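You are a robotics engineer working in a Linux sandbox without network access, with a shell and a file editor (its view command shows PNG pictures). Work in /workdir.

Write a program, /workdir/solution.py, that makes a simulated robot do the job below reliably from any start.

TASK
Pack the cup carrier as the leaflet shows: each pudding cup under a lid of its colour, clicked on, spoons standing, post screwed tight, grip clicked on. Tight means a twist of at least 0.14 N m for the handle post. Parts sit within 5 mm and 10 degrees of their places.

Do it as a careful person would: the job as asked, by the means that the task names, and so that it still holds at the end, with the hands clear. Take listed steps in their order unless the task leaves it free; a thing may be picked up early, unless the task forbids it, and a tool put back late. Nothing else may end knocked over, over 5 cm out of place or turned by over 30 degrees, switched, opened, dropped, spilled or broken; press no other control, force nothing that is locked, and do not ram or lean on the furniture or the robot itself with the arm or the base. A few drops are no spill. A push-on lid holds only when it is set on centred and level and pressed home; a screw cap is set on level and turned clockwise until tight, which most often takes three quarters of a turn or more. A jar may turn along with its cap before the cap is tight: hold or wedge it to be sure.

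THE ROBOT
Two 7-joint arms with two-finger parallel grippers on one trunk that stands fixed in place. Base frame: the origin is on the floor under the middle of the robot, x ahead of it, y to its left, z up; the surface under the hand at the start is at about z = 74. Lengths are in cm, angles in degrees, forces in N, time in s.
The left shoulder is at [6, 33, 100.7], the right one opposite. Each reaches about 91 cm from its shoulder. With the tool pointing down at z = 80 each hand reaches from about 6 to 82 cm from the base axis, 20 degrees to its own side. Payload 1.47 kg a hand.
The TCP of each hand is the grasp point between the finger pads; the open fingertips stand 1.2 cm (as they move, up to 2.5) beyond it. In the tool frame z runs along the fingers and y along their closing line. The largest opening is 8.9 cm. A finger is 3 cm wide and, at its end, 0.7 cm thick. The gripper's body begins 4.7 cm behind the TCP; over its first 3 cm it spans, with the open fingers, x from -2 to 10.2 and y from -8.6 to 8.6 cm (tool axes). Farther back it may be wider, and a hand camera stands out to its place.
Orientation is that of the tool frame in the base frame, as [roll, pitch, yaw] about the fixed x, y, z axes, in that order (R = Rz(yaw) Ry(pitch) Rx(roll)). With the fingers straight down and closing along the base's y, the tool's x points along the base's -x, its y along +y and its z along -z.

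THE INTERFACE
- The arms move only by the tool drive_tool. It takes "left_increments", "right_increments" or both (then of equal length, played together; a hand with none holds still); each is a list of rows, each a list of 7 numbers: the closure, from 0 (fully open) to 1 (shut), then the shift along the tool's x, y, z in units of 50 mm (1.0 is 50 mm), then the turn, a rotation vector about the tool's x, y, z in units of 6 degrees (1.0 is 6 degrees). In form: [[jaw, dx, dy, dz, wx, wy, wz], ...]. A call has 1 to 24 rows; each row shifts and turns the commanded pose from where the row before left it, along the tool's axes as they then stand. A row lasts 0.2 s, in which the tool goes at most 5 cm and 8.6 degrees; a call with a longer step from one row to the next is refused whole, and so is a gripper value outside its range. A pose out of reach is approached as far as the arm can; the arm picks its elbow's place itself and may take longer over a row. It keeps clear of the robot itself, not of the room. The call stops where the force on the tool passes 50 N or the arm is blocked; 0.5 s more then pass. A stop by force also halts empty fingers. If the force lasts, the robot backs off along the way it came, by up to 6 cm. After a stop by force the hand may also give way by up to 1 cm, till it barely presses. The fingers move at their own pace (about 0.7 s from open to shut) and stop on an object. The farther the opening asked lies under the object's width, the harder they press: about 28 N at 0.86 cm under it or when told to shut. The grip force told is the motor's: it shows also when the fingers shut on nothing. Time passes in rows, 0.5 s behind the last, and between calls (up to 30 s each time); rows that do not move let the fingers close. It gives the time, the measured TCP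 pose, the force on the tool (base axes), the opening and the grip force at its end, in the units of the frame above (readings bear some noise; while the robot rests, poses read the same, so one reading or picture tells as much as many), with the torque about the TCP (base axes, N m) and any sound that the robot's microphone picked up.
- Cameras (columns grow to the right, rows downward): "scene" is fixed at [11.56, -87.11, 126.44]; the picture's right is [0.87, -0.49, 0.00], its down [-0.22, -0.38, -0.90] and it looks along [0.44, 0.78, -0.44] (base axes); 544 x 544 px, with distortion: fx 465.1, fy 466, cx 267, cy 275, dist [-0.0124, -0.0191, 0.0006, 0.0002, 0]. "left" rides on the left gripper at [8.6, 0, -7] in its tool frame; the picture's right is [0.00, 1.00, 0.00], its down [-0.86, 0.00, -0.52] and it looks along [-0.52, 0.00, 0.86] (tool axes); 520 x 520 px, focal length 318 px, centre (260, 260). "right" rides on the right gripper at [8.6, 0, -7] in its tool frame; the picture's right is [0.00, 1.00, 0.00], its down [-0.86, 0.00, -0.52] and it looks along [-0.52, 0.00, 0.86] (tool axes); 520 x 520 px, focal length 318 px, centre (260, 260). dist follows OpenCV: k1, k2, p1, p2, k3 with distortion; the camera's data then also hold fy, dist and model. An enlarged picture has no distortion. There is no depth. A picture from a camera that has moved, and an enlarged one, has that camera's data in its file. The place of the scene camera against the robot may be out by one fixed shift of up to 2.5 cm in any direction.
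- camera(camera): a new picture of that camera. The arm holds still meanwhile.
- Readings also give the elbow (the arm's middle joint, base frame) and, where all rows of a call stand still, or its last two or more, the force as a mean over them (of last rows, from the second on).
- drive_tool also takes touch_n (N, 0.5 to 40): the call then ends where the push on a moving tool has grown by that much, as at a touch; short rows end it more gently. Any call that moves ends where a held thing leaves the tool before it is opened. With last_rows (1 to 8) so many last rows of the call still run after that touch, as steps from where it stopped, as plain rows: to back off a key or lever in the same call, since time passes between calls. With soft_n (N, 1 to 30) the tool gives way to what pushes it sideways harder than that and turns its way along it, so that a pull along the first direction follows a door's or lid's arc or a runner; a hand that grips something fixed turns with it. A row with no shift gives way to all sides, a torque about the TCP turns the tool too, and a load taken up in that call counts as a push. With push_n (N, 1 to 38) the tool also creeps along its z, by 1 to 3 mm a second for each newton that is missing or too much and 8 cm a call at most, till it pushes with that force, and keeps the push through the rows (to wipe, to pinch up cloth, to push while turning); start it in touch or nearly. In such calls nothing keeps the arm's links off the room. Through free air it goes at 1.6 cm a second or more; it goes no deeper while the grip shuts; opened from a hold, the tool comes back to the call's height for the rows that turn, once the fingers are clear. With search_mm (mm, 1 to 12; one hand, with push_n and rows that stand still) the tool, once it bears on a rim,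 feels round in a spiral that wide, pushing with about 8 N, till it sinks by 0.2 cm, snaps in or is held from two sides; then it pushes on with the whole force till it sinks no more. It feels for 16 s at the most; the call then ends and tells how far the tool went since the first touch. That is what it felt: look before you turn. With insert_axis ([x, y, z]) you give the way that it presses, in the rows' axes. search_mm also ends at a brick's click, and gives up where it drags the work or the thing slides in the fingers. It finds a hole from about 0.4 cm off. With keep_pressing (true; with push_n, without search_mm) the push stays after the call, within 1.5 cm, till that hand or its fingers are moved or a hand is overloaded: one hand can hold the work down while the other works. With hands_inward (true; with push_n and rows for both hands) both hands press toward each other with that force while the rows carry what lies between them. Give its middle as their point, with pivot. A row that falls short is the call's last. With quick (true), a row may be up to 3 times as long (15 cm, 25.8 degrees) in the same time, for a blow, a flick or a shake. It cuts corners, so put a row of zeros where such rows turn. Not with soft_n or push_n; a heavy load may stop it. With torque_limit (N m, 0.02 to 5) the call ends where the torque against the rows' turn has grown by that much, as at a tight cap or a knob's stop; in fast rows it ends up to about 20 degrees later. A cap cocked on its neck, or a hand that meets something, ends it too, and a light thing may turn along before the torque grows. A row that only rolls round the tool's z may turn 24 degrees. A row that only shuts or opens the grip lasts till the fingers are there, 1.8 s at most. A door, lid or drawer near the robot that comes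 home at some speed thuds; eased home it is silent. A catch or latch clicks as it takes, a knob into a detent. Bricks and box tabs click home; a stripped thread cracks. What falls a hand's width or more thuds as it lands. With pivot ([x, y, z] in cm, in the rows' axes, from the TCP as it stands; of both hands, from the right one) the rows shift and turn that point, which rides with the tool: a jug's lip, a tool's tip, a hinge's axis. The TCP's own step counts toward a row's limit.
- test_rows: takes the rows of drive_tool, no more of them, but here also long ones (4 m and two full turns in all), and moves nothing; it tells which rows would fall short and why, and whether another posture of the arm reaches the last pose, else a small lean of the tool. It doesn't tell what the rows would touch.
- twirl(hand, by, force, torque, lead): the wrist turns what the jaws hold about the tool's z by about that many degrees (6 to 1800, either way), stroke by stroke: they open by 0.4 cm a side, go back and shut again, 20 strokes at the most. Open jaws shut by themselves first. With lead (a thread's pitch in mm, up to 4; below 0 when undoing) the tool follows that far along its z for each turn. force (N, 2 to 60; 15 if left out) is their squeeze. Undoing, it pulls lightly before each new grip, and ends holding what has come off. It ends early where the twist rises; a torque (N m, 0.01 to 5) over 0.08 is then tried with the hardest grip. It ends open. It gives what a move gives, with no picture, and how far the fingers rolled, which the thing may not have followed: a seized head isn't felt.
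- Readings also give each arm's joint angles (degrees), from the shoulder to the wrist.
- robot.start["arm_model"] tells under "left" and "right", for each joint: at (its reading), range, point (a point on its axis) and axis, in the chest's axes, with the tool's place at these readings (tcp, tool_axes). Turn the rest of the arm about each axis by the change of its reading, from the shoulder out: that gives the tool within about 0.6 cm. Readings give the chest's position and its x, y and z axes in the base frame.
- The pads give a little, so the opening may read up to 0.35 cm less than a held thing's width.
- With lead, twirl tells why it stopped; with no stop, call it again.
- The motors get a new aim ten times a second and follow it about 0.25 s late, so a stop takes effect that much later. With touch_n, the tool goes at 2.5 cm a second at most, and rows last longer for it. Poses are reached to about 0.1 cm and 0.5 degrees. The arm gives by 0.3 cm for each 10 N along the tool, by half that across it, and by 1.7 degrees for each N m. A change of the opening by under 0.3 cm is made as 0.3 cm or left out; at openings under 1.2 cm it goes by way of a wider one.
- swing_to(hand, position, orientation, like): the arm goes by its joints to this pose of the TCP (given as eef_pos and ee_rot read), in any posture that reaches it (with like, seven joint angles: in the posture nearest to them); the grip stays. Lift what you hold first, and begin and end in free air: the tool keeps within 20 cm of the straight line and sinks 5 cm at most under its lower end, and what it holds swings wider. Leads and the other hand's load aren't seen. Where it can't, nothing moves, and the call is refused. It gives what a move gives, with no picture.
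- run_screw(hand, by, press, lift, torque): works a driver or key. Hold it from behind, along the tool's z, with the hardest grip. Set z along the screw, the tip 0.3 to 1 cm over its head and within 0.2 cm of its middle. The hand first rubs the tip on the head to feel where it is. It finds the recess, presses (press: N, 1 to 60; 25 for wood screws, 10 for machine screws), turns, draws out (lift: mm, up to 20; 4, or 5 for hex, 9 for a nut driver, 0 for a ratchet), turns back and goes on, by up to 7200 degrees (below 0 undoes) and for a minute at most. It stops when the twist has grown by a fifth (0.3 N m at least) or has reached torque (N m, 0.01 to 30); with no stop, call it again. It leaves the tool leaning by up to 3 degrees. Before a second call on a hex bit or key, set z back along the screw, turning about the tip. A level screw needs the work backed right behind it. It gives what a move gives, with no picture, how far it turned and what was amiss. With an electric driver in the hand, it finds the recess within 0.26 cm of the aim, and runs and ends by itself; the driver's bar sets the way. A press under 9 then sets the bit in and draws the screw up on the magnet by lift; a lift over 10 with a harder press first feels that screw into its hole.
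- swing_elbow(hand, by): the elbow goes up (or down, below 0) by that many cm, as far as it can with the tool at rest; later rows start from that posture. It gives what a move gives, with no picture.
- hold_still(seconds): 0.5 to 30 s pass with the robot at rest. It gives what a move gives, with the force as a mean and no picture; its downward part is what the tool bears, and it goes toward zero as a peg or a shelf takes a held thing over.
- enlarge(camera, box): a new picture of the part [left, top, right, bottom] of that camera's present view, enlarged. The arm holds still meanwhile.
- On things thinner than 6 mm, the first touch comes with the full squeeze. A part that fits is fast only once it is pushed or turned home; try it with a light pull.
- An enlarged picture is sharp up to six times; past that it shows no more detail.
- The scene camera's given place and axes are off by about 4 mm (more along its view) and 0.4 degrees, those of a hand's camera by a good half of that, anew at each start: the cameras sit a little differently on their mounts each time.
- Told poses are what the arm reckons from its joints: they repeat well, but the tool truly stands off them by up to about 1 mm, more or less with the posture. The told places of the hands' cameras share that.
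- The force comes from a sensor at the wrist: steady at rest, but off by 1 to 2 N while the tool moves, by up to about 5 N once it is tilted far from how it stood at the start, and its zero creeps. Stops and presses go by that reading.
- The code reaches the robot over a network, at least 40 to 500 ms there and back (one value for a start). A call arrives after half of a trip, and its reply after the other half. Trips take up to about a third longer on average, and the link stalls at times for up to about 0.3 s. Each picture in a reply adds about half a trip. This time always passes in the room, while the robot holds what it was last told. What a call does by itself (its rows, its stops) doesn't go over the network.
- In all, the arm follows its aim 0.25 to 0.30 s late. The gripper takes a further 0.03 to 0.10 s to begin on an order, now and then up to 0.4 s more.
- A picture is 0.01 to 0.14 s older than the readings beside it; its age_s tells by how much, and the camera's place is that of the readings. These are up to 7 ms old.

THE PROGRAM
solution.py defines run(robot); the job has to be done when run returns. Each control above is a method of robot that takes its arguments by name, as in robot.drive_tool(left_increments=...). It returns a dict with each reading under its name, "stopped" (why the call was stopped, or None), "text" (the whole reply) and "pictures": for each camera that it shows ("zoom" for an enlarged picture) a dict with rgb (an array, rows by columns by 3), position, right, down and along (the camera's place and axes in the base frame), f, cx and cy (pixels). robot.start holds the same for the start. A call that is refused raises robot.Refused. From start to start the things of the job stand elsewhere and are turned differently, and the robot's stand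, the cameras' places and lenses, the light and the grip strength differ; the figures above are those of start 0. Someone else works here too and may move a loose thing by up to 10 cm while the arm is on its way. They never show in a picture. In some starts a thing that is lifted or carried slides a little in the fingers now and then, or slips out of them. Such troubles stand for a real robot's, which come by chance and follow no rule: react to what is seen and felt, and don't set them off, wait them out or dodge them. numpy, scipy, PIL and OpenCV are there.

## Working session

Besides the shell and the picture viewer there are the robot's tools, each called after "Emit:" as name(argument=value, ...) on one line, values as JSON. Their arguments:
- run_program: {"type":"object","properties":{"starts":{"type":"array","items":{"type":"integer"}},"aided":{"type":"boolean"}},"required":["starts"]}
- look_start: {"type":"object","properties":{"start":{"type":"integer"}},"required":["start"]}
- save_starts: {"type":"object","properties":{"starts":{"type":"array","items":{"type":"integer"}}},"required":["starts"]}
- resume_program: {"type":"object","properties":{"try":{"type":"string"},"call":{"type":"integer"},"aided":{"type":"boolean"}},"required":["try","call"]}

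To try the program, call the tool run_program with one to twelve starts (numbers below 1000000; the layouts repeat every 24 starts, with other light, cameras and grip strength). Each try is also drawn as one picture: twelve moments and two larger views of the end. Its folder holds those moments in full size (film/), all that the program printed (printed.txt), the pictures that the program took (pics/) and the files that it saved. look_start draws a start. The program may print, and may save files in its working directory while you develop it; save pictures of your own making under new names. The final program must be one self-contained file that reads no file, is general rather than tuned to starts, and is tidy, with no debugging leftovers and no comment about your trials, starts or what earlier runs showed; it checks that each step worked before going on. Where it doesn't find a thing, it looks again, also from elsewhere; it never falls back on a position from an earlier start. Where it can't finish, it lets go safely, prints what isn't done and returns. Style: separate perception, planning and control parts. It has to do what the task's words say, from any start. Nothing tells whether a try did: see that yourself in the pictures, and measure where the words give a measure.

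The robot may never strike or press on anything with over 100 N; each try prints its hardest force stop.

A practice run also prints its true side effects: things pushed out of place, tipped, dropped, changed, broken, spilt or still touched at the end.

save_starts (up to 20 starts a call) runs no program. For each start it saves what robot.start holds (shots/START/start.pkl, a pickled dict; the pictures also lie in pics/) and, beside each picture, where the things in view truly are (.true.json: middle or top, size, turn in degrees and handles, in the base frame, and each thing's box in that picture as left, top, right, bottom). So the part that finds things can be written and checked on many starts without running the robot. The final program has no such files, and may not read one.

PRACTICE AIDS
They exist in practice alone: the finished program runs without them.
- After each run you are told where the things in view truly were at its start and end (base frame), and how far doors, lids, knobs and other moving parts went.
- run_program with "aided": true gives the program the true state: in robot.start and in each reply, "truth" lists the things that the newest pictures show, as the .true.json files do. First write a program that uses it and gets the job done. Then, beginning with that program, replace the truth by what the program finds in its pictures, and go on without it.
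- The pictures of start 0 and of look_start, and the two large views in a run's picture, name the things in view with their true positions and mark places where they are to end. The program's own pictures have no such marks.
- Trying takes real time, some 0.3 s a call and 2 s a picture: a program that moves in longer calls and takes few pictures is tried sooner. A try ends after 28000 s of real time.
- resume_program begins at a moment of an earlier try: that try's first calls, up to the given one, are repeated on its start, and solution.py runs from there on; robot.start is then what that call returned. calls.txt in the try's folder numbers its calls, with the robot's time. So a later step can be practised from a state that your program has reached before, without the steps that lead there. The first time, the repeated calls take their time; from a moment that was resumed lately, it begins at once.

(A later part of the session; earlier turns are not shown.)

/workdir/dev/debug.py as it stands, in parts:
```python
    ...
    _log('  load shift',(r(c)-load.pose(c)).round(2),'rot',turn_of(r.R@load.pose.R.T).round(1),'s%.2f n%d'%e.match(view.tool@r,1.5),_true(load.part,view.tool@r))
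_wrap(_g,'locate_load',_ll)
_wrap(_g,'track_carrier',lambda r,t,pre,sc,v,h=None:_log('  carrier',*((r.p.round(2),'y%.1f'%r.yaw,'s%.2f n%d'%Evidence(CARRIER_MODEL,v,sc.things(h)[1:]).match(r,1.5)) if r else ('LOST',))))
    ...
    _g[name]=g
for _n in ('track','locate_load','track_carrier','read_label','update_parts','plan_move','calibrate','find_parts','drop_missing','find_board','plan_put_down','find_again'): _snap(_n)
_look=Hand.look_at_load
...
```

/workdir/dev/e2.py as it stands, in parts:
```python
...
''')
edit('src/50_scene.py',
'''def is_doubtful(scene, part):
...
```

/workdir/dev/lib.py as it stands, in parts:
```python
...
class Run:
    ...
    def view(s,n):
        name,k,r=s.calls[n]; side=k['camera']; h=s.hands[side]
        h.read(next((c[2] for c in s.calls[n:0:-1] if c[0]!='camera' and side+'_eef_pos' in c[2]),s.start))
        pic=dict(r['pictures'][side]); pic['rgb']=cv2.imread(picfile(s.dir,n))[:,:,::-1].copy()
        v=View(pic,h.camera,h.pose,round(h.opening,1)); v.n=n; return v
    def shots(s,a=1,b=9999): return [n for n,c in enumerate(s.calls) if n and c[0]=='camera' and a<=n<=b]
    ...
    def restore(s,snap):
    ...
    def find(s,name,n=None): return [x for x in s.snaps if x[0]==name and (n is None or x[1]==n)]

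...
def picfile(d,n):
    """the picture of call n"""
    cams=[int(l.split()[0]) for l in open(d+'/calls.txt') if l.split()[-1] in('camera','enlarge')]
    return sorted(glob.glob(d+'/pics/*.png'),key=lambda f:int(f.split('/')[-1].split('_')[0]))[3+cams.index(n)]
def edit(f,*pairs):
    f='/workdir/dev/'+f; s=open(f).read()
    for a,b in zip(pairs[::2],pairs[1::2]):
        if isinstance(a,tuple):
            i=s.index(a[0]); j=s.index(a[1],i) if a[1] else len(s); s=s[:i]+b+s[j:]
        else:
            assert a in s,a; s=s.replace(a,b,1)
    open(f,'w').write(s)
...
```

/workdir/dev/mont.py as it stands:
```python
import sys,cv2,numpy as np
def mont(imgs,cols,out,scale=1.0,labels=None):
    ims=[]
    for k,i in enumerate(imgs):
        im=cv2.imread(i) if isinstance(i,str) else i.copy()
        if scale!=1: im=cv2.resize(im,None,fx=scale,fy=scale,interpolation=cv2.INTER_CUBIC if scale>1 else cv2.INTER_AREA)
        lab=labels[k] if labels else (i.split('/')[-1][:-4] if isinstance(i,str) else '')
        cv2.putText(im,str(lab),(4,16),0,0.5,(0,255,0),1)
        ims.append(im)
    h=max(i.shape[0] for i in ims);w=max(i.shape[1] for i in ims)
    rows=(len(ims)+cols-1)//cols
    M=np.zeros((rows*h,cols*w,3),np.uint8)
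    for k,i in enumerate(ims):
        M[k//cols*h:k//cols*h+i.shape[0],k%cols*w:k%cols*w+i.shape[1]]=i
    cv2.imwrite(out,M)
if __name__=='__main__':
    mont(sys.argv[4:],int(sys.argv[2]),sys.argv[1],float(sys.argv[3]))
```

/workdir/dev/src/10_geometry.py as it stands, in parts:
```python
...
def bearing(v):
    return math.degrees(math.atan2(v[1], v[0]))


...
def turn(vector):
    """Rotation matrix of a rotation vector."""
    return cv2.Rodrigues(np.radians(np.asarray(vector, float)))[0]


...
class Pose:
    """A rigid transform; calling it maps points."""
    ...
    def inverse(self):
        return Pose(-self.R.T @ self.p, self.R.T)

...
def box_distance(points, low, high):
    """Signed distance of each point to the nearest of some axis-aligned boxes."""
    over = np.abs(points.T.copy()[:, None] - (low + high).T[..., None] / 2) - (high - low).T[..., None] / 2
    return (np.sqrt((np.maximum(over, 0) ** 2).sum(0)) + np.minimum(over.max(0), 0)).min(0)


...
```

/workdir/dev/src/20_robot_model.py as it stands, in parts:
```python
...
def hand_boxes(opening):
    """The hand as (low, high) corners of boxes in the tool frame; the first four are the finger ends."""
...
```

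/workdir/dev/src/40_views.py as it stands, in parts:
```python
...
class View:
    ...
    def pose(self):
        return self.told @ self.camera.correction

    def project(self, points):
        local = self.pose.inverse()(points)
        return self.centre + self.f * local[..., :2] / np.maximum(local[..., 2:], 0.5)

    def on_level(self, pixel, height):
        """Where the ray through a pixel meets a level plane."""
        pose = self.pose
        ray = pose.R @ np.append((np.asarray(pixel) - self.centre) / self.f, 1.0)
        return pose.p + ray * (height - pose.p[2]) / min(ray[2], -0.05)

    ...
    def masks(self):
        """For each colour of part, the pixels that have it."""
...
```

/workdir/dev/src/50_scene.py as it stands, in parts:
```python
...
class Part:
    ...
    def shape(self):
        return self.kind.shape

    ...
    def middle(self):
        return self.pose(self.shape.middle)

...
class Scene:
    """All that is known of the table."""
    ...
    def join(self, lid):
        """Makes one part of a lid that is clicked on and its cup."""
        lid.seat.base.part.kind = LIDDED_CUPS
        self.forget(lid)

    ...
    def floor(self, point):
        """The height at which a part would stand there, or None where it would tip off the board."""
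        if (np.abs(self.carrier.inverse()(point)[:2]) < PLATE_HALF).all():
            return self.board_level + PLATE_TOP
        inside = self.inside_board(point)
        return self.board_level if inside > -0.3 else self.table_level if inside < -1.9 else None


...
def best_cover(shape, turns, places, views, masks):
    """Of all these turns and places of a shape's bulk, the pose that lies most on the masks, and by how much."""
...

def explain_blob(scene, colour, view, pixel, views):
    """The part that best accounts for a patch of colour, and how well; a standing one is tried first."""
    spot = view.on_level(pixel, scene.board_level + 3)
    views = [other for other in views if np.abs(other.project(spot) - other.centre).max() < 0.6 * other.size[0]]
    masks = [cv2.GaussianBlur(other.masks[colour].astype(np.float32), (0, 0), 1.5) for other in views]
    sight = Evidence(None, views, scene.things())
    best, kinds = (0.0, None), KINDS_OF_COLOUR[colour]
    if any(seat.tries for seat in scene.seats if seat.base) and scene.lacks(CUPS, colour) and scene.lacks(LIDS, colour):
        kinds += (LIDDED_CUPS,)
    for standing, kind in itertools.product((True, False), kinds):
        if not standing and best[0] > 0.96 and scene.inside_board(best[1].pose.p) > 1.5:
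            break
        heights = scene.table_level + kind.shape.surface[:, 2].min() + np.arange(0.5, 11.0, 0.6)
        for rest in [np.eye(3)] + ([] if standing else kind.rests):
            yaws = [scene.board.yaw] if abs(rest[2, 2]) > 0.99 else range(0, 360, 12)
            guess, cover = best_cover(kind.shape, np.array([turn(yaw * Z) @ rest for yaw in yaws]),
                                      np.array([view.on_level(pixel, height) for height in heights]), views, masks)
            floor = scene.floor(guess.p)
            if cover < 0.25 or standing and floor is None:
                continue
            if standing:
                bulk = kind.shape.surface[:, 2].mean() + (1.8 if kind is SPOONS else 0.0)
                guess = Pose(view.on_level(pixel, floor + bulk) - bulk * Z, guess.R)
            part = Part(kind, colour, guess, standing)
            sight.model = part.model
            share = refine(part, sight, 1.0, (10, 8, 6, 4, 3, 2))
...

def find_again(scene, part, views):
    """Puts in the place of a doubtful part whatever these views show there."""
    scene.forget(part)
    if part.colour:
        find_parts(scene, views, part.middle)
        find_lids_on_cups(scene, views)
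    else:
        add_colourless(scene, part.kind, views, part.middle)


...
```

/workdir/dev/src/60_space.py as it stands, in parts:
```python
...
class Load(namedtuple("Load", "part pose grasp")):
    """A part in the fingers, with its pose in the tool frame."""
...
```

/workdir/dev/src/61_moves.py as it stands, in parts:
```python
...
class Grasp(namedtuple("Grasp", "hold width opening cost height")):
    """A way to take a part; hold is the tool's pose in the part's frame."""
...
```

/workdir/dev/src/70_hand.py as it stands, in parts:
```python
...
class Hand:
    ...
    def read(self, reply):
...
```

```bash
cd /workdir/dev; cat > xb.py <<'P'
from lib import *
import lib
def trace_blob(sc,colour,v,px,views):
    G=lib.explain_blob.__globals__; r0=G['refine']; h0=Scene.has_room_for
    def r(part,ev,*a):
        g=part.middle.copy(); t=part.pose.tilt; y=bearing(part.pose.axis); s=r0(part,ev,*a); print('  ',part.kind.name,part.standing,g.round(1),'t%d a%d'%(t,y),'->',part.middle.round(1),'t%d a%d'%(part.pose.tilt,bearing(part.pose.axis)),'s%.2f'%s,'room',h0(sc,part)); return s
    G['refine']=r
    try: return explain_blob(sc,colour,v,px,views)
    finally: G['refine']=r0
P
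python3 - <<'P'
from xb import *
R=Run('019_start3'); S=R.find('update_parts')
sc,views=R.restore(S[2]); P=np.array([85.2,21.7,76.2])
for v in views:
    px=v.project(P)
    if v.n in(333,336):
        n,l,st,c=cv2.connectedComponentsWithStats(v.masks['brown'].astype('u1')); i=max((i for i in range(1,n) if np.linalg.norm(c[i]-px)<30),key=lambda i:st[i,4])
        print(v.n,trace_blob(sc,'brown',v,c[i],views)[0])
P
sed -n '/^class Evidence/,$p' src/40_views.py | head -120
```

```text
   cup True [85.2 21.5 76.5] t0 a0 -> [85.  21.7 76.5] t0 a-17 s0.42 room True
   lid True [86.1 21.9 74.8] t0 a0 -> [86.9 22.4 74.8] t0 a-104 s0.34 room True
   cup False [84.7 21.4 77.4] t0 a0 -> [84.4 21.6 77.5] t3 a-107 s0.45 room True
   cup False [85.1 21.5 76.9] t84 a180 -> [85.6 21.7 76.3] t92 a169 s0.72 room True
   cup False [84.8 21.4 77.6] t180 a0 -> [84.8 21.8 78.1] t169 a64 s0.43 room True
   lid False [85.  21.5 76.9] t0 a0 -> [86.2 21.7 76.5] t9 a81 s0.50 room True
   lid False [85.  21.5 76.9] t21 a156 -> [86.  21.9 76.4] t26 a147 s0.47 room True
   lid False [85.  21.5 76.9] t180 a0 -> [86.  21.6 76.3] t173 a-143 s0.47 room True
333 0.717948717948718
   cup True [84.1 21.8 76.5] t0 a0 -> [85.  21.7 76.5] t0 a-9 s0.41 room True
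   lid True [85.  21.3 74.8] t0 a0 -> [85.7 21.8 74.8] t0 a-12 s0.33 room True
   cup False [84.5 21.6 75.6] t0 a0 -> [85.5 21.8 75.6] t7 a-21 s0.45 room False
   cup False [84.3 21.7 76.3] t84 a-156 -> [85.6 21.8 76.2] t95 a-167 s0.61 room True
   cup False [84.  21.8 77. ] t180 a0 -> [84.2 22.2 77.8] t158 a-20 s0.36 room True
   lid False [84.5 21.6 75.7] t0 a0 -> [85.2 21.8 75.2] t24 a5 s0.41 room False
   lid False [84.  21.8 76.9] t21 a-12 -> [84.3 22.3 76.5] t36 a-5 s0.50 room True
   lid False [84.  21.8 76.9] t180 a0 -> [84.  22.  76.3] t145 a-172 s0.37 room True
336 0.609375
class Evidence:
    """Some views of a thing, less whatever known things hide in them."""

    def __init__(self, model, views, others=()):
        self.model = model
        self.views, self.others, self.depths = views, others, {}

    def visible(self, view, points):
        """Which of these points a view shows."""
        pixels = view.project(points)
        shown = view.shows(pixels)
        if self.others and shown.any():
            if view not in self.depths:
                self.depths[view] = view.depth(self.others)
            u, v = np.round(pixels[shown]).astype(int).T
            shown[shown] = self.depths[view][v, u] > np.linalg.norm(points[shown] - view.pose.p, axis=1)
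        return shown

    def colour_share(self, pose):
        """How much of the thing's place in the views has its colour."""
        points = self.model.shape.surface
        points = pose(points[points[:, 2] > self.model.sunk] * (0.8, 0.8, 1.0))
        hits = [view.masks[self.model.tint][tuple(np.round(view.project(points[self.visible(view, points)]))
                                                  .astype(int).T[::-1])] for view in self.views]
        return np.concatenate(hits + [[False]]).mean()

    def measure(self, pose, reach):
        """For each view: the visible outline points, their normals, and the edges found near them."""
        for view in self.views:
            middle = view.pose.inverse()(pose(self.model.shape.middle))
            if middle[2] < 4 or np.abs(middle[:2]).max() - self.model.shape.radius > 0.85 * middle[2]:
                continue
            points, normals = self.model.edges(pose, view)
            points = pose(points)
            pixels, shown = view.project(points), self.visible(view, points)
            if shown.sum() >= 6:
                offsets, contrast = find_edges(view, self.model.tint, pixels[shown], normals[shown], reach)
                yield view, points[shown], normals[shown], offsets, contrast

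    def match(self, pose, tolerance=1.2):
        """The share of the visible outline that lies on an edge, and the number of points seen."""
        hits = [(np.abs(offsets) < tolerance) & (contrast > 1.5)
                for *_, offsets, contrast in self.measure(pose, 3.0)]
        hits = np.concatenate(hits) if hits else np.zeros(0)
        return (hits.mean() if len(hits) else 0.0), len(hits)

    def match_all_round(self, pose, tolerance):
        """Like match, but edges of all directions count alike, so that two straight lines are not enough."""
        hits, seen = np.zeros((2, 3))
        for _, _, normals, offsets, contrast in self.measure(pose, 3.0):
            doubled = (normals @ (1, 1j)) ** 2
            groups = np.minimum(np.abs(np.angle(doubled / doubled.mean(), deg=True)) // 60, 2).astype(int)
            hits += np.bincount(groups, (np.abs(offsets) < tolerance) & (contrast > 1.5), 3)
            seen += np.bincount(groups, minlength=3)
        return np.mean((hits + 0.5) / (seen + 2)), seen.sum()

    def score(self, pose, tolerance=1.5, enough=30, coloured=0.5):
        """How well the views bear a pose out, from 0 to 1, if so many points are seen and so much is coloured."""
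        share, count = (self.match if self.model.tint else self.match_all_round)(pose, tolerance)
        share *= min(1.0, count / enough)
        return share * min(1.0, self.colour_share(pose) / coloured) if self.model.tint else share

    def fit(self, guess, spread, reaches=(10, 6, 4, 2.5, 2), axes=np.eye(3), pivot=None):
        """The pose near a guess that puts the outline on the edges.

        The spread tells how far the guess may be off: three shifts along the axes, three turns about them.
        """
        pivot = guess(self.model.shape.middle) if pivot is None else pivot
        firmness, state, pose = np.maximum(spread, 1e-4) ** -2.0, np.zeros(6), guess
        for reach in reaches:
            rows, gaps, weights = [], [], []
            for view, points, normals, offsets, contrast in self.measure(pose, reach):
                local = view.pose.inverse()(points)
                slant = (normals * local[:, :2]).sum(1) / local[:, 2]
                push = np.column_stack([normals, -slant]) * view.f / local[:, 2:] @ view.pose.R.T @ axes
                lever = (points - pivot) @ axes - state[:3]
                rows.append(np.hstack([push, np.radians(np.cross(lever, push))]))
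                gaps.append(offsets)
                weights.append(np.clip(contrast / 4 - 0.25, 0, 1) * min(0.4, 24 / len(offsets)))
            if not rows:
                break
            rows, gaps, weights = np.vstack(rows), np.concatenate(gaps), np.concatenate(weights)
            step = np.zeros(6)
            for scale in np.geomspace(reach, max(reach / 5, 0.5), 5):
                trust = weights / (1 + ((gaps - rows @ step) / scale) ** 2) / max(1.0, reach / 2.5) ** 2
                step = np.linalg.solve(rows.T * trust @ rows + np.diag(firmness),
                                       rows.T @ (trust * gaps) - firmness * state)
            state += step
            pose = guess.turned(axes @ state[3:], pivot).moved(axes @ state[:3])
        return pose
```

```bash
cd /workdir/dev; python3 - <<'P'
from lib import *
edit('src/50_scene.py',('        for rest in [np.eye(3)] + ([] if standing else kind.rests):','            floor = scene.floor(guess.p)'),
'''        for turns in [[turn(scene.board.yaw * Z)]] if standing else resting_turns(kind):
            guess, cover = best_cover(kind.shape, np.array(turns),
                                      np.array([view.on_level(pixel, height) for height in heights]), views, masks)
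''','def explain_blob','''def resting_turns(kind):
    """The ways in which a part may lie, in groups of similar ones."""
    groups = []
    for rest in [np.eye(3)] + kind.rests:
        yaws = [[0.0]] if abs(rest[2, 2]) > 0.99 else np.arange(0, 360, 11.25).reshape(4, -1)
        groups += [[turn(yaw * Z) @ rest for yaw in quarter] for quarter in yaws]
    return groups


def explain_blob''')
P
python3 - <<'P'
from xb import *
R=Run('019_start3'); S=R.find('find_again'); print([s[1] for s in S][:9])
for s in S[:5]:
    sc,part,views=R.restore(s); t=time.time(); n=list(sc.parts); find_again(sc,part,views); print(part,part.middle,part.pose.tilt,'->',[(str(p),p.middle,round(p.pose.tilt),round(bearing(p.pose.axis)),round(p.score,2)) for p in sc.parts if p not in n],round(time.time()-t,1))
P
cd ..; grep -v "snap f" runs/019_start4/log.txt | awk '$1>=735 && $1<=846' | cut -c1-200
```

```text
[80, 88, 96, 109, 195, 377, 429, 479, 531]
yellow lid [49.35 -3.69 76.37] 0.0 -> [('yellow lid', array([49.35, -3.69, 76.37]), 0, 121, np.float64(0.95))] 1.4
brown cup [51.94 36.64 76.86] 97.75458951624711 -> [('brown cup', array([51.94, 36.59, 76.28]), 84, 91, np.float64(0.98))] 0.8
brown lid [ 82.3  -44.59  76.11] 31.64412084105285 -> [('brown lid', array([ 82.3 , -44.6 ,  76.13]), 32, -1, np.float64(1.0))] 0.9
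brown cup [85.57 21.7  76.68] 93.19941797856765 -> [('brown cup', array([85.26, 21.68, 76.27]), 83, 0, np.float64(0.99))] 1.0
brown cup [85.57 21.72 76.67] 92.8567707305513 -> [('brown cup', array([85.24, 21.7 , 76.27]), 83, 0, np.float64(1.0))] 1.1
 738   track post[ 69.9 -33.   81.4] t0 y-0 s0.70 moved [-0.05  0.08 -0.  ]  
 740   feel short -0.07 lateral [-0.03 -0.02] F [-0.1  0.  -0.1]
 745   load shift [-0.06 -0.07 -0.  ] rot [-0.  0. -0.] s0.55 n165 
 745   carrier [ 60.95 -13.    75.54] y0.1 s0.71 n147
 749   feel short 1.22 lateral [0.03 0.03] F [ 0.2  0.  -1. ]
 751     ! fingers rolled: 0.0 | stopped: the jaws are shut, and hold nothing
 752     ! fingers rolled: 0.0 | stopped: the jaws are shut, and hold nothing
 753     ! fingers rolled: 0.0 | stopped: the jaws are shut, and hold nothing
 754     ! fingers rolled: 0.0 | stopped: the jaws are shut, and hold nothing
 757   track post[ 60.9 -13.1  82.2] t0 y0 s0.38 moved [-0.04 -0.06  0.  ] FAILED 
 757   forget post[ 60.9 -13.1  82.2] t0 y0 s0.38
 757 PRINT Looking again: the post did not stay where it was put.
 795   carrier [ 60.98 -13.1   75.47] y0.0 s0.67 n1406
 797   untwist left -> 0
 825   untwist right -> 1
 845 SURVEY [0, 0, 6, 0, 1] seated 12 42s grip[ 65.3 -55.9  75.3] t88 y-104 s0.60 LYING
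 845 PLAN none 0s
 845 PRINT Looking again: no way is seen to bring the next post to its seat.
```

```bash
cd /workdir/dev; python3 - <<'P'
from lib import *
R=Run('019_start4')
for n in range(739,757):
    c=R.calls[n]
    if c[0] in('camera','test_rows'): continue
    r=c[2]; print(n,c[0],r.get('right_eef_pos'),r.get('right_ee_rot'),r.get('right_grip_width'),r.get('right_finger_force'),r.get('right_contact_force'),r.get('stopped'),r['text'][:0])
print(R.shots(735,800))
ims=[cv2.imread(picfile(R.dir,n)) for n in R.shots(735,760)]
cv2.imwrite('/tmp/a.png',np.hstack([cv2.resize(i,(440,440)) for i in ims]))
P
```

```text
739 drive_tool [69.94, -33.0, 90.37] [180.0, -0.1, -15.0] 4.29 0.0 [-0.1, -0.5, -0.2] None 
740 drive_tool [69.89, -32.98, 85.03] [180.0, -0.1, -15.0] 4.29 0.0 [-0.1, 0.0, -0.1] None 
741 drive_tool [69.89, -32.98, 85.07] [180.0, -0.1, -15.0] 2.39 21.5 [-0.1, -0.2, 0.0] None 
742 drive_tool [69.87, -32.94, 88.28] [180.0, -0.1, -15.0] 2.31 20.9 [-0.2, 0.0, 1.1] None 
744 drive_tool [61.73, -10.66, 88.85] [-179.9, 0.2, -14.6] 2.31 17.4 [0.0, 0.0, 0.1] None 
747 drive_tool [60.89, -13.06, 88.93] [179.8, 0.0, -15.0] 2.31 17.1 [0.0, -0.3, -0.8] None 
748 drive_tool [60.98, -13.05, 87.92] [-179.8, 0.3, -15.1] 2.31 17.2 [-0.2, -0.2, -0.3] None 
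749 drive_tool [61.0, -13.04, 86.33] [179.8, 0.0, -14.6] 2.31 16.9 [0.2, 0.0, -1.0] stopped in row 8 (right hand): the force on the tool changed by as much as was asked; the commanded pose now lies on the row's line, as far along as the tool got 
750 drive_tool [61.02, -13.04, 86.41] [179.8, 0.0, -14.6] 4.29 0.0 [0.1, -0.3, -0.1] None 
751 twirl [61.02, -13.03, 86.4] [179.8, 0.0, -14.6] 0.0 20.7 [0.1, -0.3, -0.4] the jaws are shut, and hold nothing 
752 twirl [61.02, -13.03, 86.4] [179.8, 0.0, -14.6] 0.0 21.0 [0.0, -0.2, -0.2] the jaws are shut, and hold nothing 
753 twirl [61.02, -13.04, 86.4] [179.8, 0.0, -14.6] 0.0 20.7 [0.0, -0.3, -0.1] the jaws are shut, and hold nothing 
754 twirl [61.02, -13.04, 86.4] [179.8, 0.0, -14.6] 0.0 21.3 [0.0, -0.2, -0.2] the jaws are shut, and hold nothing 
755 drive_tool [61.02, -13.04, 86.4] [179.8, 0.0, -14.6] 4.24 0.0 [0.2, -0.2, -0.3] None 
756 drive_tool [60.97, -13.04, 92.26] [179.8, 0.0, -14.5] 4.24 0.0 [-0.2, 0.1, -0.3] None 
[738, 745, 757, 760, 763, 766, 769, 772, 775, 780, 783, 786, 789, 792, 795]
```

View /tmp/a.png

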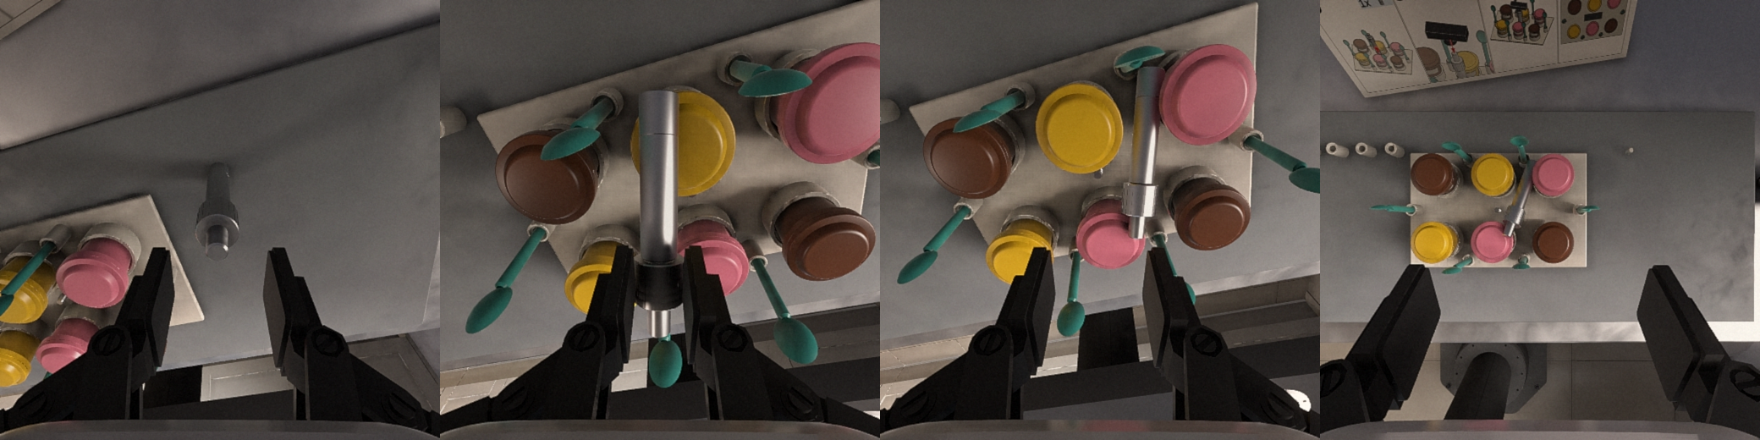

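```bash
cd /workdir; f(){ echo "== $1"; grep -v "carrier\|snap f" runs/019_start$1/log.txt | awk -v a=$2 -v b=$3 '$1>=a && $1<=b' | sed 's/  */ /g; s/lateral/lat/' | cut -c1-150; }; f 36 585 646; f 43 555 616 | head -14; f 43 660 729; f 7 620 678 | head -12
```

```text
== 36
 587 track post[61. 2.1 82.2] t0 y1 s0.83 moved [ 0.05 0.01 -0. ] 
 587 finish True off [-0.02 0.04 0.01]
 587 PLAN grip[ 68.3 -31.8 77.1] t0 y148 s0.92 right w2.5/4.2 c0.0 h-122 l0 -> grip at (0, 0) h90 l0 0s clock 1005
 590 track grip[ 68.4 -31.6 77.1] t0 y148 s0.68 moved [ 0.07 0.13 -0. ] 
 592 feel short -0.03 lat [-0.05 0.02] F [ 0.4 -0.1 -0.4]
 598 load shift [ 0.12 -0.11 0.01] rot [-0. 0.2 0.1] s0.99 n68 
 598 track post[60.9 2.1 82.2] t0 y1 s0.81 moved [-0.01 -0.06 -0. ] 
 604 feel short 1.86 lat [-0.03 -0.02] F [ 0.1 -0.1 -0.5]
 608 load shift [0.01 0.03 0.01] rot [-0. 0.1 -0. ] s0.97 n70 
 608 track post[61. 2.1 82.2] t0 y1 s0.76 moved [ 0.01 0.02 -0. ] 
 612 feel short 1.87 lat [ 0.01 -0.02] F [ 0.5 0.3 -1.1]
 616 load shift [ 0. -0.05 0.01] rot [-0. 0.1 0. ] s0.97 n68 
 616 track post[60.9 2.1 82.2] t0 y1 s0.75 moved [-0.01 -0.02 -0. ] 
 620 feel short 2.07 lat [-0.04 0.01] F [ 0.5 -0.3 -0.2]
 624 load shift [-0.03 0.02 0.01] rot [ 0. 0.1 -0. ] s0.99 n68 
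 624 track post[60.9 2.1 82.2] t0 y1 s0.78 moved [-0.01 -0.04 -0. ] 
 629 feel short 1.86 lat [ 0.07 -0.04] F [ 1.4 -0.3 -0.7]
 633 load shift [ 0.05 -0.02 0.01] rot [-0. 0.1 -0. ] s0.97 n68 
 633 track post[60.9 2.1 82.1] t0 y1 s0.74 moved [ 0. 0.05 -0. ] 
 637 feel short 2.01 lat [-0.04 -0.06] F [ 0.5 -0.2 -0.6]
 641 load shift [-0.03 0.03 0. ] rot [-0. 0.1 -0. ] s0.99 n69 
 641 track post[61. 2.1 82.1] t0 y1 s0.76 moved [ 0.02 0.01 -0. ] 
 645 feel short 1.86 lat [-0.06 0.08] F [ 0.3 1.8 -1.2]
 646 PRINT Looking again: the grip does not go down into its place.
 646 PRINT Stopped: there is no room to put the grip down. Not done: grip at (0, 0).
 646 PRINT While withdrawing: there is no room to put the grip down.
 646 PRINT While withdrawing: there is no room to put the grip down.
== 43
 557 track grip[ 51. -28.1 77.1] t0 y61 s0.67 moved [-0.14 0.04 -0. ] 
 559 feel short -0.02 lat [ 0.05 -0. ] F [-0.2 -0.5 0.2]
 564 load shift [-0.02 -0.01 0.01] rot [0. 0.2 0.1] s0.97 n67 
 564 track post[51.1 -3. 82.2] t0 y0 s0.85 moved [ 0.04 0.11 -0. ] 
 568 feel short 1.75 lat [-0.05 0.09] F [ 0.4 1.5 -0.8]
 572 load shift [0.02 0.01 0.01] rot [0. 0.2 0.1] s0.97 n67 
 572 track post[51.1 -3. 82.2] t0 y-0 s0.82 moved [ 0. -0. -0.] 
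 577 feel short 1.77 lat [0.01 0.05] F [-0.5 0.7 -0.1]
 581 load shift [-0.03 -0.03 0.01] rot [0. 0.2 0. ] s0.97 n70 
 581 track post[51.1 -3. 82.2] t0 y-0 s0.83 moved [ 0. 0.02 -0. ] 
 585 feel short 1.88 lat [-0.05 0.03] F [-1.4 0.9 0.8]
 589 load shift [-0. -0.01 0. ] rot [-0. 0. 0.] s0.97 n70 
 589 track post[51.1 -3. 82.2] t0 y-0 s0.82 moved [-0. -0.01 -0. ] 
== 43
 666 forget grip[51.6 18.2 77.1] t0 y30 s0.69
 666 SURVEY [0, 0, 6, 1, 1] seated 13 12s grip[51.6 18.2 77.1] t0 y30 s0.61
 666 PLAN grip[51.6 18.2 77.1] t0 y30 s0.61 left w2.5/4.2 c0.0 h-60 l0 -> grip at (0, 0) h-90 l0 0s clock 936
 669 track grip[51.5 18.4 77.1] t0 y30 s0.62 moved [-0.09 0.2 -0. ] 
 671 feel short -0.04 lat [-0.05 -0. ] F [-0.4 0.1 -0.2]
 676 load shift [-0.17 -0.07 0.2 ] rot [-0. 0.1 0.1] s0.96 n69 
 676 track post[51.1 -2.9 82.1] t0 y0 s0.77 moved [ 0.02 0.01 -0. ] 
 682 feel short 2.01 lat [ 0.01 -0.02] F [-0.6 0.3 0.3]
 686 load shift [ 0.02 -0.02 -0. ] rot [-0. -0.1 0. ] s0.96 n67 
 686 track post[51.1 -2.9 82.1] t0 y0 s0.76 moved [-0.01 -0.01 -0. ] 
 690 feel short 1.84 lat [0.01 0.07] F [-0.3 0.5 0. ]
 694 load shift [ 0.01 -0.01 -0. ] rot [-0. -0.1 -0.1] s0.96 n67 
 694 track post[51.1 -2.9 82.1] t0 y0 s0.78 moved [ 0.02 0.12 -0. ] 
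 700 feel short 2.01 lat [-0.03 -0.01] F [-0.3 0.1 0.5]
 704 load shift [ 0.02 -0. 0. ] rot [0. 0. 0.] s0.96 n67 
 707 track post[51.1 -3. 82.2] t0 y0 s0.78 moved [-0. -0.16 -0. ] 
 711 feel short 1.83 lat [0.04 0.02] F [-0.2 0. -0.1]
 715 load shift [-0.05 0.03 -0. ] rot [-0. -0.1 -0. ] s0.94 n69 
 715 track post[51.1 -3. 82.2] t0 y0 s0.80 moved [-0.01 0.03 -0. ] 
 719 feel short 0.64 lat [0. 0.08] F [-0.1 0. 0.9]
 720 ! heard: snap
 723 track grip[51.1 -2.8 87.9] t0 y-0 s0.89 moved [ 0.03 -0.1 -0. ] 
 723 finish True off [ 0.02 0.16 -0.11]
== 7
 621 track grip[ 73.8 -44.6 77.1] t0 y132 s0.65 moved [-0.13 -0.18 -0. ] 
 623 feel short -0.06 lat [-0.03 0.04] F [ 0.2 0.3 -0.3]
 628 load shift [-0.02 0.05 0.01] rot [-0. 1.8 -0. ] s0.97 n66 
 628 track post[ 61.1 -18.1 82.1] t0 y0 s0.78 moved [ 0.02 0. -0. ] 
 633 feel short 1.93 lat [ 0.06 -0. ] F [-0.3 0.3 0.1]
 637 load shift [-0.11 0.07 -0. ] rot [-0. -0.1 0.2] s0.96 n68 
 637 track post[ 61.1 -18.1 82.1] t0 y0 s0.83 moved [-0.01 -0.07 -0. ] 
 641 feel short 1.84 lat [ 0.03 -0.06] F [ 0.1 -0.3 -0.6]
 645 load shift [ 0.06 -0.03 0.01] rot [ 0. 0.1 -0. ] s0.94 n67 
 645 track post[ 61.1 -18.1 82.1] t0 y0 s0.80 moved [-0.01 -0.26 -0. ] 
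 650 feel short 2.09 lat [ 0.02 -0. ] F [-0.3 0. 0.1]
```

```bash
cd /workdir; for d in runs/01[4-9]_start*; do [ -f $d/log.txt ] && awk -v d=${d#runs/} '/PLAN/{g=/-> grip at/; n=0} g&&/feel/{n++; if(n>1) s=s" "$4} g&&/snap$/{s=s" snap"} END{if(s)print d,s}' $d/log.txt; done | cut -c1-120; cat > dev/fs.sh <<'E'
for K in cup lid spoon post; do echo -n "$K: "; cat runs/$1_start*/log.txt | awk -v K=$K '/PLAN/{g=($0 ~ K" at"); n=0} g&&/feel/{n++; if(n>1) printf "%.1f\n",$4}' | sort -n | uniq -c | awk '{printf "%s:%s ",$2,$1}'; echo; done
E
bash dev/fs.sh '01[89]'; ls runs/019_start36/pics | tail -3
```

```text
015_start2  1.86 1.87 1.98 2.02 2.01 0.77 0.96 snap
015_start9  0.87 snap
018_start13  1.63 0.69 0.91 snap
018_start14  1.79 1.82 1.99 1.73 0.73 snap
019_start34  1.00 snap
019_start35  1.76 1.91 2.00 1.88 1.70 1.99 0.54 1.91 2.17 1.99 2.11 2.12 0.89 snap
019_start36  1.86 1.87 2.07 1.86 2.01 1.86
019_start39  1.80 1.85 1.97 1.77 2.03 0.83 0.96 snap
019_start41  1.95 1.88 2.02 2.23 1.92 0.69 0.92 snap
019_start43  1.75 1.77 1.88 1.99 1.79 2.03 0.58 2.01 1.84 2.01 1.83 0.64 snap
019_start7  1.93 1.84 2.09 1.96 2.03 1.91 0.70 1.22 1.92 2.06 1.79 1.84 2.06 0.57 0.91 0.98 snap
cup: 0.6:5 0.7:61 0.8:21 0.9:7 
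lid: 0.7:2 0.8:44 0.9:16 1.0:9 1.1:18 1.2:15 1.3:3 1.4:2 1.6:2 1.8:4 2.0:1 5.1:1 
spoon: -0.1:1 0.6:9 0.7:51 0.8:11 2.4:2 2.5:3 2.6:1 2.7:2 2.8:10 2.9:3 
post: 1.2:9 1.3:2 2.1:1 
688_right.png
696_right.json
696_right.png
```

```bash
cd /workdir; grep -v "carrier" runs/019_start8/log.txt | awk '($1>=470 && $1<=483)||($1>=600 && $1<=645)||($1>=790 && $1<=909)' | grep -v "load shift \[[-0. ]*0[0-9 .-]*\] rot" | sed 's/  */ /g; s/lateral/lat/' | cut -c1-165 | head -50; grep -E "feel short 2.[4-9]" runs/019_start36/log.txt | cut -c1-60
```

```text
 473 track spoon[ 73.3 -11.9 81.9] t0 y-0 s1.00 moved [0. 0. 0.] [err [-0.06 -0.03 0.02] tilt 0 yawerr 0]
 473 finish True off [-0.03 0.01 0. ]
 473 PLAN spoon[75. 29.1 81.1] t0 y-0 s1.00 left w0.8/3.2 c2.0 h-45 l-24 -> spoon at (0.0, -12.2) h-45 l-24 7s clock 716
 478 track spoon[75. 29.1 81.1] t0 y-0 s1.00 moved [0. 0. 0.] [err [0.02 0.11 0.04] tilt 0 yawerr 0]
 480 feel short 0.03 lat [0.02 0. ] F [-0.5 -0.4 1.3]
 483 forget spoon[75. 29.1 81.1] t0 y-0 s1.00
 483 PRINT Looking again: the fingers did not get round the spoon.
 601 track spoon[75. 20.5 81.1] t0 y-0 s0.99 moved [0. 0. 0.] [err [-0. 0.09 0.04] tilt 0 yawerr 0]
 603 feel short -0.01 lat [-0.05 0.08] F [-0.5 -0.2 0.5]
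 614 feel short 0.76 lat [ 0.05 -0.05] F [-0.5 0. 1. ]
 617 track spoon[73.3 -4. 81.9] t0 y1 s0.99 moved [0. 0. 0.] [err [ 0.02 0.01 -0.01] tilt 0 yawerr 0]
 617 finish True off [ 0.05 -0.1 -0. ]
 617 PLAN spoon[75. 24.8 81.1] t0 y-0 s0.99 left w0.8/3.2 c0.0 h-90 l6 -> spoon at (-7.29, 4.0) h-90 l6 0s clock 928
 620 track spoon[75. 24.8 81.1] t0 y-0 s0.99 moved [0. 0. 0.] [err [-0. 0.09 0.04] tilt 0 yawerr 0]
 622 feel short 0.03 lat [0. 0.06] F [-0.5 -0.4 0.9]
 633 feel short 0.76 lat [0. 0.01] F [-0.8 -0.4 1.3]
 639 track spoon[58.7 -3.9 81.9] t0 y-0 s0.99 moved [0. 0. 0.] [err [-0.11 0.11 -0.01] tilt 0 yawerr 0]
 639 finish True off [-0.03 0.08 -0. ]
 639 PLAN spoon[75.4 28.7 83.5] t6 y-1 s0.60 LYING left w2.2/3.9 c0.4 h-2 l-2 -> spoon at (0.0, 12.2) h0 l-6 0s clock 959
 642 track spoon[75.5 28.6 83.5] t6 y-2 s0.40 LYING moved [ 0.13 -0.03 -0. ] FAILED [err [ 0.3 -0.07 2.27] tilt 5 yawerr -66]
 642 forget spoon[75.5 28.6 83.5] t6 y-2 s0.40 LYING
 642 PRINT Looking again: the spoon is not where it was.
 790 forget spoon[75.3 28.7 83.4] t5 y4 s0.74 LYING
 790 SURVEY [0, 0, 6, 1, 1] seated 11 2s grip[ 54.9 -30.2 77.1] t0 y3 s0.83; spoon[75.3 28.6 83.3] t5 y4 s0.60 LYING
 790 PLAN spoon[75.3 28.6 83.3] t5 y4 s0.60 LYING left w2.2/3.9 c0.5 h4 l-4 -> spoon at (0.0, 12.2) h-0 l-6 0s clock 1148
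 793 track spoon[75.3 28.6 83.3] t5 y4 s0.44 LYING moved [ 0.03 -0.01 -0. ] [err [ 0.13 -0.06 2.14] tilt 5 yawerr -61]
 795 feel short 0.00 lat [ 0.03 -0.02] F [-0.8 -0.6 0.2]
 798 forget spoon[75.3 28.6 83.3] t5 y4 s0.44 LYING
 798 PRINT Looking again: the fingers did not get round the spoon.
 841 untwist right -> 1
 846 forget spoon[75.3 28.7 83.5] t5 y3 s0.73 LYING
 846 SURVEY [0, 0, 6, 1, 1] seated 11 3s grip[ 54.9 -30.2 77.1] t0 y3 s0.83; spoon[75.3 28.7 83.2] t5 y6 s0.61 LYING
 846 PLAN spoon[75.3 28.7 83.2] t5 y6 s0.61 LYING left w0.8/3.2 c0.0 h96 l8 -> spoon at (0.0, 12.2) h90 l12 0s clock 1217
 849 track spoon[75.2 28.7 83.2] t5 y6 s0.65 LYING moved [-0.06 0.04 -0. ] [err [0.01 0.01 1.98] tilt 5 yawerr -58]
 852 feel short -0.11 lat [ 0.01 -0.06] F [-1. -0.3 0.6]
 862 feel short 2.49 lat [-0. -0.09] F [-0.9 -1.3 0.6]
 872 feel short 2.48 lat [ 0.06 -0.05] F [-0.7 -0.9 1.2]
 880 feel short 2.46 lat [ 0.08 -0.08] F [-0.8 -0.3 0.4]
 888 feel short 2.44 lat [-0. -0.09] F [-1. -1.6 1.3]
 897 feel short 2.57 lat [-0.04 -0.11] F [-0.5 -2.1 1.6]
 908 feel short 2.39 lat [-0.03 0. ] F [-1.3 -0.3 0.8]
 909 PRINT Looking again: the spoon does not go down into its place.
 909 PRINT Stopped: there is no room to put the spoon down. Not done: spoon at (0.0, 12.2); post at (0, 0); grip at (0, 0).
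 909 PRINT While withdrawing: there is no room to put the spoon down.
 909 PRINT While withdrawing: there is no room to put the spoon down.
 462   feel short 2.67 lateral [ 0.07 -0.01] F [-0.2 -0.5 -1
```

```bash
cd /workdir; grep -v "carrier" runs/019_start6/log.txt | awk '($1>=500 && $1<=623)' | sed 's/  */ /g; s/lateral/lat/' | cut -c1-175 | head -24; cd dev; python3 - <<'P'
from lib import *
for k in (6,8,36):
    R=Run('019_start%d'%k); s=R.find('plan_put_down')[0]; sc,hand,_=R.restore(s)
    print(k,s[1],[x[0] for x in s[3]])
P
```

```text
 504 track pink lid[61.4 -7.9 81.6] t0 y0 s0.80 moved [0.02 0.07 0. ] [no truth]
 504 finish True off [ 0.03 0.12 -0.01]
 504 PLAN brown lid[ 51.1 -25.8 76.4] t0 y0 s1.00 right w5.5/7.2 c0.4 h90 l-6 -> brown lid at (4.5, 8.0) h45 l-6 1s clock 672
 507 track brown lid[ 51.1 -25.7 76.4] t0 y0 s1.00 moved [-0.01 0.04 -0. ] [err [-0.07 0.08 0.02] tilt 0 yawerr 15]
 509 feel short -0.09 lat [ 0.02 -0.06] F [-0.5 -0.4 -0.1]
 514 load shift [-0.07 -0.08 -0.03] rot [0. 5.5 0. ] s0.74 n94 [err [-0.13 0.08 0.07] tilt 1 yawerr 15]
 514 track brown cup[70.4 0. 78.9] t0 y-0 s1.00 moved [ 0.02 -0.05 -0. ] [err [-0.12 0.05 -0. ] tilt 0 yawerr -1]
 517 ! right hand out of reach, approached as far as the arm can: row 1 (row 1: the arm is stretched; short by 1.0 cm and 1.0 degrees)
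 517 PRINT Looking again: the right arm fell short.
 520 feel short 0.75 lat [ 0.05 -0.13] F [-0.4 -0.3 0.6]
 522 forget brown lid[57.3 13.2 76.4] t0 y-0 s1.00
 560 SURVEY [3, 3, 6, 1, 1] seated 6 2s grip[ 77.7 -39.4 77.1] t0 y8 s0.82; yellow lid[ 47.8 -34.9 76.2] t32 y169 s0.99 LYING
 560 PLAN yellow lid[ 50.7 -17. 76.4] t0 y0 s0.93 left w5.5/7.2 c0.0 h0 l0 -> yellow lid at (-4.5, 8.0) h0 l0 0s clock 733
 562 untwist left -> 10
 565 track yellow lid[ 50.9 -17.1 76.4] t0 y0 s1.00 moved [ 0.12 -0.1 -0. ] [err [ 0.06 -0.09 0.02] tilt 0 yawerr -151]
 567 feel short 0.02 lat [-0.09 -0.06] F [ 0.5 -0.7 0.4]
 572 load shift [-0.04 0.2 -0. ] rot [-0. -0. -0.] s1.00 n92 [err [-0.01 -0.15 0.06] tilt 1 yawerr -151]
 572 track yellow cup[61.4 -0.2 78.9] t0 y2 s1.00 moved [0.01 0.03 0. ] [err [ 0.02 -0.12 -0.02] tilt 0 yawerr -1]
 576 feel short 1.23 lat [ 0.01 -0.02] F [ 0.2 -0.7 0.4]
 580 load shift [-0. -0.02 -0.01] rot [-0. -0.1 -0. ] s1.00 n92 [err [-0.04 -0.13 0.06] tilt 0 yawerr -151]
 580 track yellow cup[61.4 -0.3 78.9] t0 y2 s1.00 moved [-0.03 -0.06 0. ] [err [-0.02 -0.15 -0. ] tilt 0 yawerr -1]
 584 feel short 1.30 lat [ 0.01 -0.12] F [ 0.3 -0.6 1.1]
 588 load shift [-0. -0. -0.01] rot [-0. -0.1 -0. ] s1.00 n92 [err [-0.01 -0.09 0.05] tilt 0 yawerr -151]
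 588 track yellow cup[61.5 -0.2 78.9] t0 y2 s1.00 moved [0.04 0.06 0. ] [err [ 0.05 -0.11 0.02] tilt 0 yawerr -1]
6 517 ['scene', 'hand', 'list']
8 909 ['scene', 'hand', 'list']
36 646 ['scene', 'hand', 'list']
```

```bash
cd /workdir; for d in runs/01[89]_start*; do awk -v d=${d#runs/} '/PLAN/{g=/lid at/; n=0; if(g)s=s" |"} g&&/feel/{n++; if(n>1) s=s" "$4} g&&/snap$/{s=s"*"} g&&/press_home/{s=s"P"} END{if(s)print d,s}' $d/log.txt; done | sed 's/01._start//' | cut -c1-170; cd dev; python3 - <<'P'
from lib import *
import lib
for k in (6,8,36):
    R=Run('019_start%d'%k); s=R.find('plan_put_down')[-1]; sc,hand,_=R.restore(s); l=[x for x in R.snaps if x[0]=='locate_load'][-1]
    ld=l[3][0]; P=lambda x:Pose(x[:3],turn(x[3:])); part=sc.parts[ld[1][1]]; hand.load=Load(part,P(ld[2]),Grasp(P(ld[3][0]),*ld[3][1:]))
    hand.read(next(c[2] for c in R.calls[s[1]:0:-1] if c[0]=='drive_tool'))
    part,held,grasp=hand.load; g=grasp._replace(hold=held.inverse()); surface=held(part.shape.surface)
    print(k,part,box_distance(surface,*hand_boxes(g.opening)).min()+.5,box_distance(surface,*hand_boxes(g.width)).min(),(held@grasp.hold).p)
P
```

```text
13  | 1.22 1.00* | 1.16 1.09* | 0.87* | 0.82* | 0.84* | 1.09*
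14  | 1.19 0.86* | 1.15* | 0.83* | 0.80* | 0.79* | 0.81*
34  | 0.82* | 1.21 0.86 0.97*P | 0.95* | 1.78 1.75 1.75 1.57 1.80 2.02 0.96 | 0.85* | 0.93 1.20*P | 0.91*
35  | 0.84 0.99*P | 0.80 1.14*P | 1.05 0.91*P | 0.71* | 0.81* | 0.81*
36  | 0.84* | 0.84* | 0.79* | 0.83* | 0.82* | 1.27 1.19 1.12 0.93*P
39  | 1.18 1.12* | 0.79 0.90*P | 0.81* | 0.79* | 1.13* | 1.05*
4  | 0.84 0.96*P | 1.05* | 0.81* | 1.04* | 0.81* | 0.96* | 5.09
40  | 1.15* | 1.12 0.93*P | 0.83* | 1.16 0.81* | 0.81* | 1.09*
41  | 0.84* | 0.80* | 1.16 1.19 1.23 1.12* | 0.75* | 0.76* | 0.77*
43  | 0.99* | 0.84* | 1.13* | 0.80* | 0.80* | 0.77 0.92*P
6  | 0.81* | 0.81* | | | 0.86* | 0.75 | 1.23 1.30 1.23 1.36 1.37 1.33
7  | 1.13 0.91*P | 1.10 0.94*P | 1.08 0.91*P | 0.84* | 0.79* | 1.04*
8  | 0.84* | 0.80* | 1.19 0.84* | 0.70* | 0.80* | 1.25 0.88*
6 yellow lid 1.1245927033885965 -0.22540729661140357 [ 0.11  0.23 -0.06]
8 spoon 1.4201034757921833 -0.2798965242078168 [-0.12 -0.29 -0.06]
36 grip 1.2189516589110556 -0.13104834108894448 [ 0.14 -0.13  0.04]
```

```bash
cd /workdir; cp solution.py dev/solution_019.py; cat > solution.py <<'P'
import numpy as np
from scipy.spatial.transform import Rotation
def run(robot):
    s=robot.start
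    side=max(('left','right'),key=lambda h:s[h+'_finger_force'])
    w=s[side+'_grip_width']; W=0.8 if w<1.2 else 2.5 if w<3 else 5.55
    jaw=1-max(0,W-0.9)/8.89
    R=Rotation.from_euler('xyz',s[side+'_ee_rot'],degrees=True).as_matrix()
    def show(r): print(r['clock'],r[side+'_eef_pos'],r[side+'_ee_rot'],r[side+'_contact_force'],r[side+'_grip_width'],'|'.join(l for l in r['text'].split('\n') if not l.startswith(('left_','right_','chest','clock','truth','  ','{','[')))[:500])
    show(s)
    r=robot.drive_tool(**{side+'_increments':[[jaw,0,0,0,0,0,0]]*2},push_n=8 if W<1 else 24,search_mm=5,insert_axis=(R.T@[0,0,-1]).tolist()); show(r)
    r=robot.hold_still(seconds=0.5); show(r)
    robot.camera(camera=side)
    r=robot.drive_tool(**{side+'_increments':[[1-(W+2)/8.89,0,0,0,0,0,0]]}); show(r)
    r=robot.drive_tool(**{side+'_increments':[[1-(W+2)/8.89,0,0,-.5,0,0,0]]*3}); robot.camera(camera=side)
P
```

```text
(no output)
```

Emit:
resume_program(try="019_start36", call=604)

```text
start 36: the program ran to its end; ended at 1040 s after 6 calls; force stops 0; side effects: none; picture: runs/020_start36/film.png
truly, at the start (base frame, cm): yellow pudding cup middle [60.3, 24.8, 78.1], turned 19.0 degrees; teal sundae spoon middle [70.0, 39.0, 81.1], turned -90.0 degrees; pink pudding cup middle [46.0, 20.7, 78.1], turned 62.0 degrees; teal sundae spoon middle [70.0, 34.7, 81.1], turned -90.0 degrees; brown pudding cup middle [49.0, 37.5, 78.1], turned -90.0 degrees; teal sundae spoon middle [70.0, 30.4, 81.1], turned -90.0 degrees; brown pudding cup middle [76.0, 46.9, 76.2], turned -5.0 degrees; teal sundae spoon middle [70.0, 26.1, 81.1], turned -90.0 degrees; yellow pudding cup middle [58.9, 40.3, 78.1], turned 134.0 degrees; teal sundae spoon middle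 [70.0, 21.8, 81.1], turned -90.0 degrees; pink pudding cup middle [46.2, 5.9, 78.1], turned -154.0 degrees; teal sundae spoon middle [70.0, 17.5, 81.1], turned -90.0 degrees; yellow cup lid middle [44.1, -5.2, 76.4], turned -37.0 degrees; pink cup lid middle [42.7, -27.4, 76.0], turned -167.0 degrees; brown cup lid middle [62.9, -21.9, 76.4], turned 170.0 degrees; brown cup lid middle [50.6, -36.9, 76.4], turned 96.0 degrees
truly, at the end (base frame, cm): yellow pudding cup middle [56.6, 10.0, 78.9], turned -92.0 degrees; teal sundae spoon middle [61.0, 14.3, 81.9], turned -90.0 degrees; pink pudding cup middle [65.6, -6.0, 78.9], turned -89.0 degrees; teal sundae spoon middle [53.7, 6.0, 81.9], turned -90.0 degrees; brown pudding cup middle [56.4, -6.1, 78.9], turned -88.0 degrees; teal sundae spoon middle [68.4, 6.0, 81.9], turned -90.0 degrees; brown pudding cup middle [65.6, 10.0, 78.9], turned -90.0 degrees; teal sundae spoon middle [53.7, -2.0, 81.9], turned -90.0 degrees; yellow pudding cup middle [65.6, 1.9, 78.9], turned -91.0 degrees; teal sundae spoon middle [60.9, -10.5, 82.0], turned -90.0 degrees; pink pudding cup middle [56.5, 2.0, 78.9], turned -93.0 degrees; teal sundae spoon middle [68.3, -2.0, 81.9], turned -90.0 degrees; yellow cup lid middle [56.6, 10.0, 81.6], turned -36.0 degrees; pink cup lid middle [56.5, 2.0, 81.6], turned 147.0 degrees; brown cup lid middle [65.6, 10.0, 81.6], turned -145.0 degrees; brown cup lid middle [56.4, -6.1, 81.6], turned 98.0 degrees
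1032.0 [61.02, 1.98, 91.37] [180.0, 0.2, 90.4] [0.1, -0.1, -0.5] 2.49 right joints allow a turn about the tool's z of: [250.0, -130.0]|stopped in row 5 (right hand): the force on the tool changed by as much as was asked; the commanded pose now lies on the row's line, as far along as the tool got
1035.6 [61.04, 1.92, 90.19] [-180.0, 0.2, 90.3] [0.3, -1.0, 0.8] 2.49 right joints allow a turn about the tool's z of: [250.0, -130.0]|the right tool went since the first touch: [0.0, -0.05, -1.17]|heard: snap|stopped in row 2 (right hand): it sank and bears again, or is held from two sides; the commanded pose is now the measured one
1036.8 [61.04, 1.92, 90.19] [-180.0, 0.2, 90.3] [0.3, -0.3, -0.3] 2.49 
1038.3 [61.04, 1.92, 90.2] [-180.0, 0.2, 90.3] [0.8, 0.1, -0.5] 4.47 right joints allow a turn about the tool's z of: [250.0, -130.0]
```

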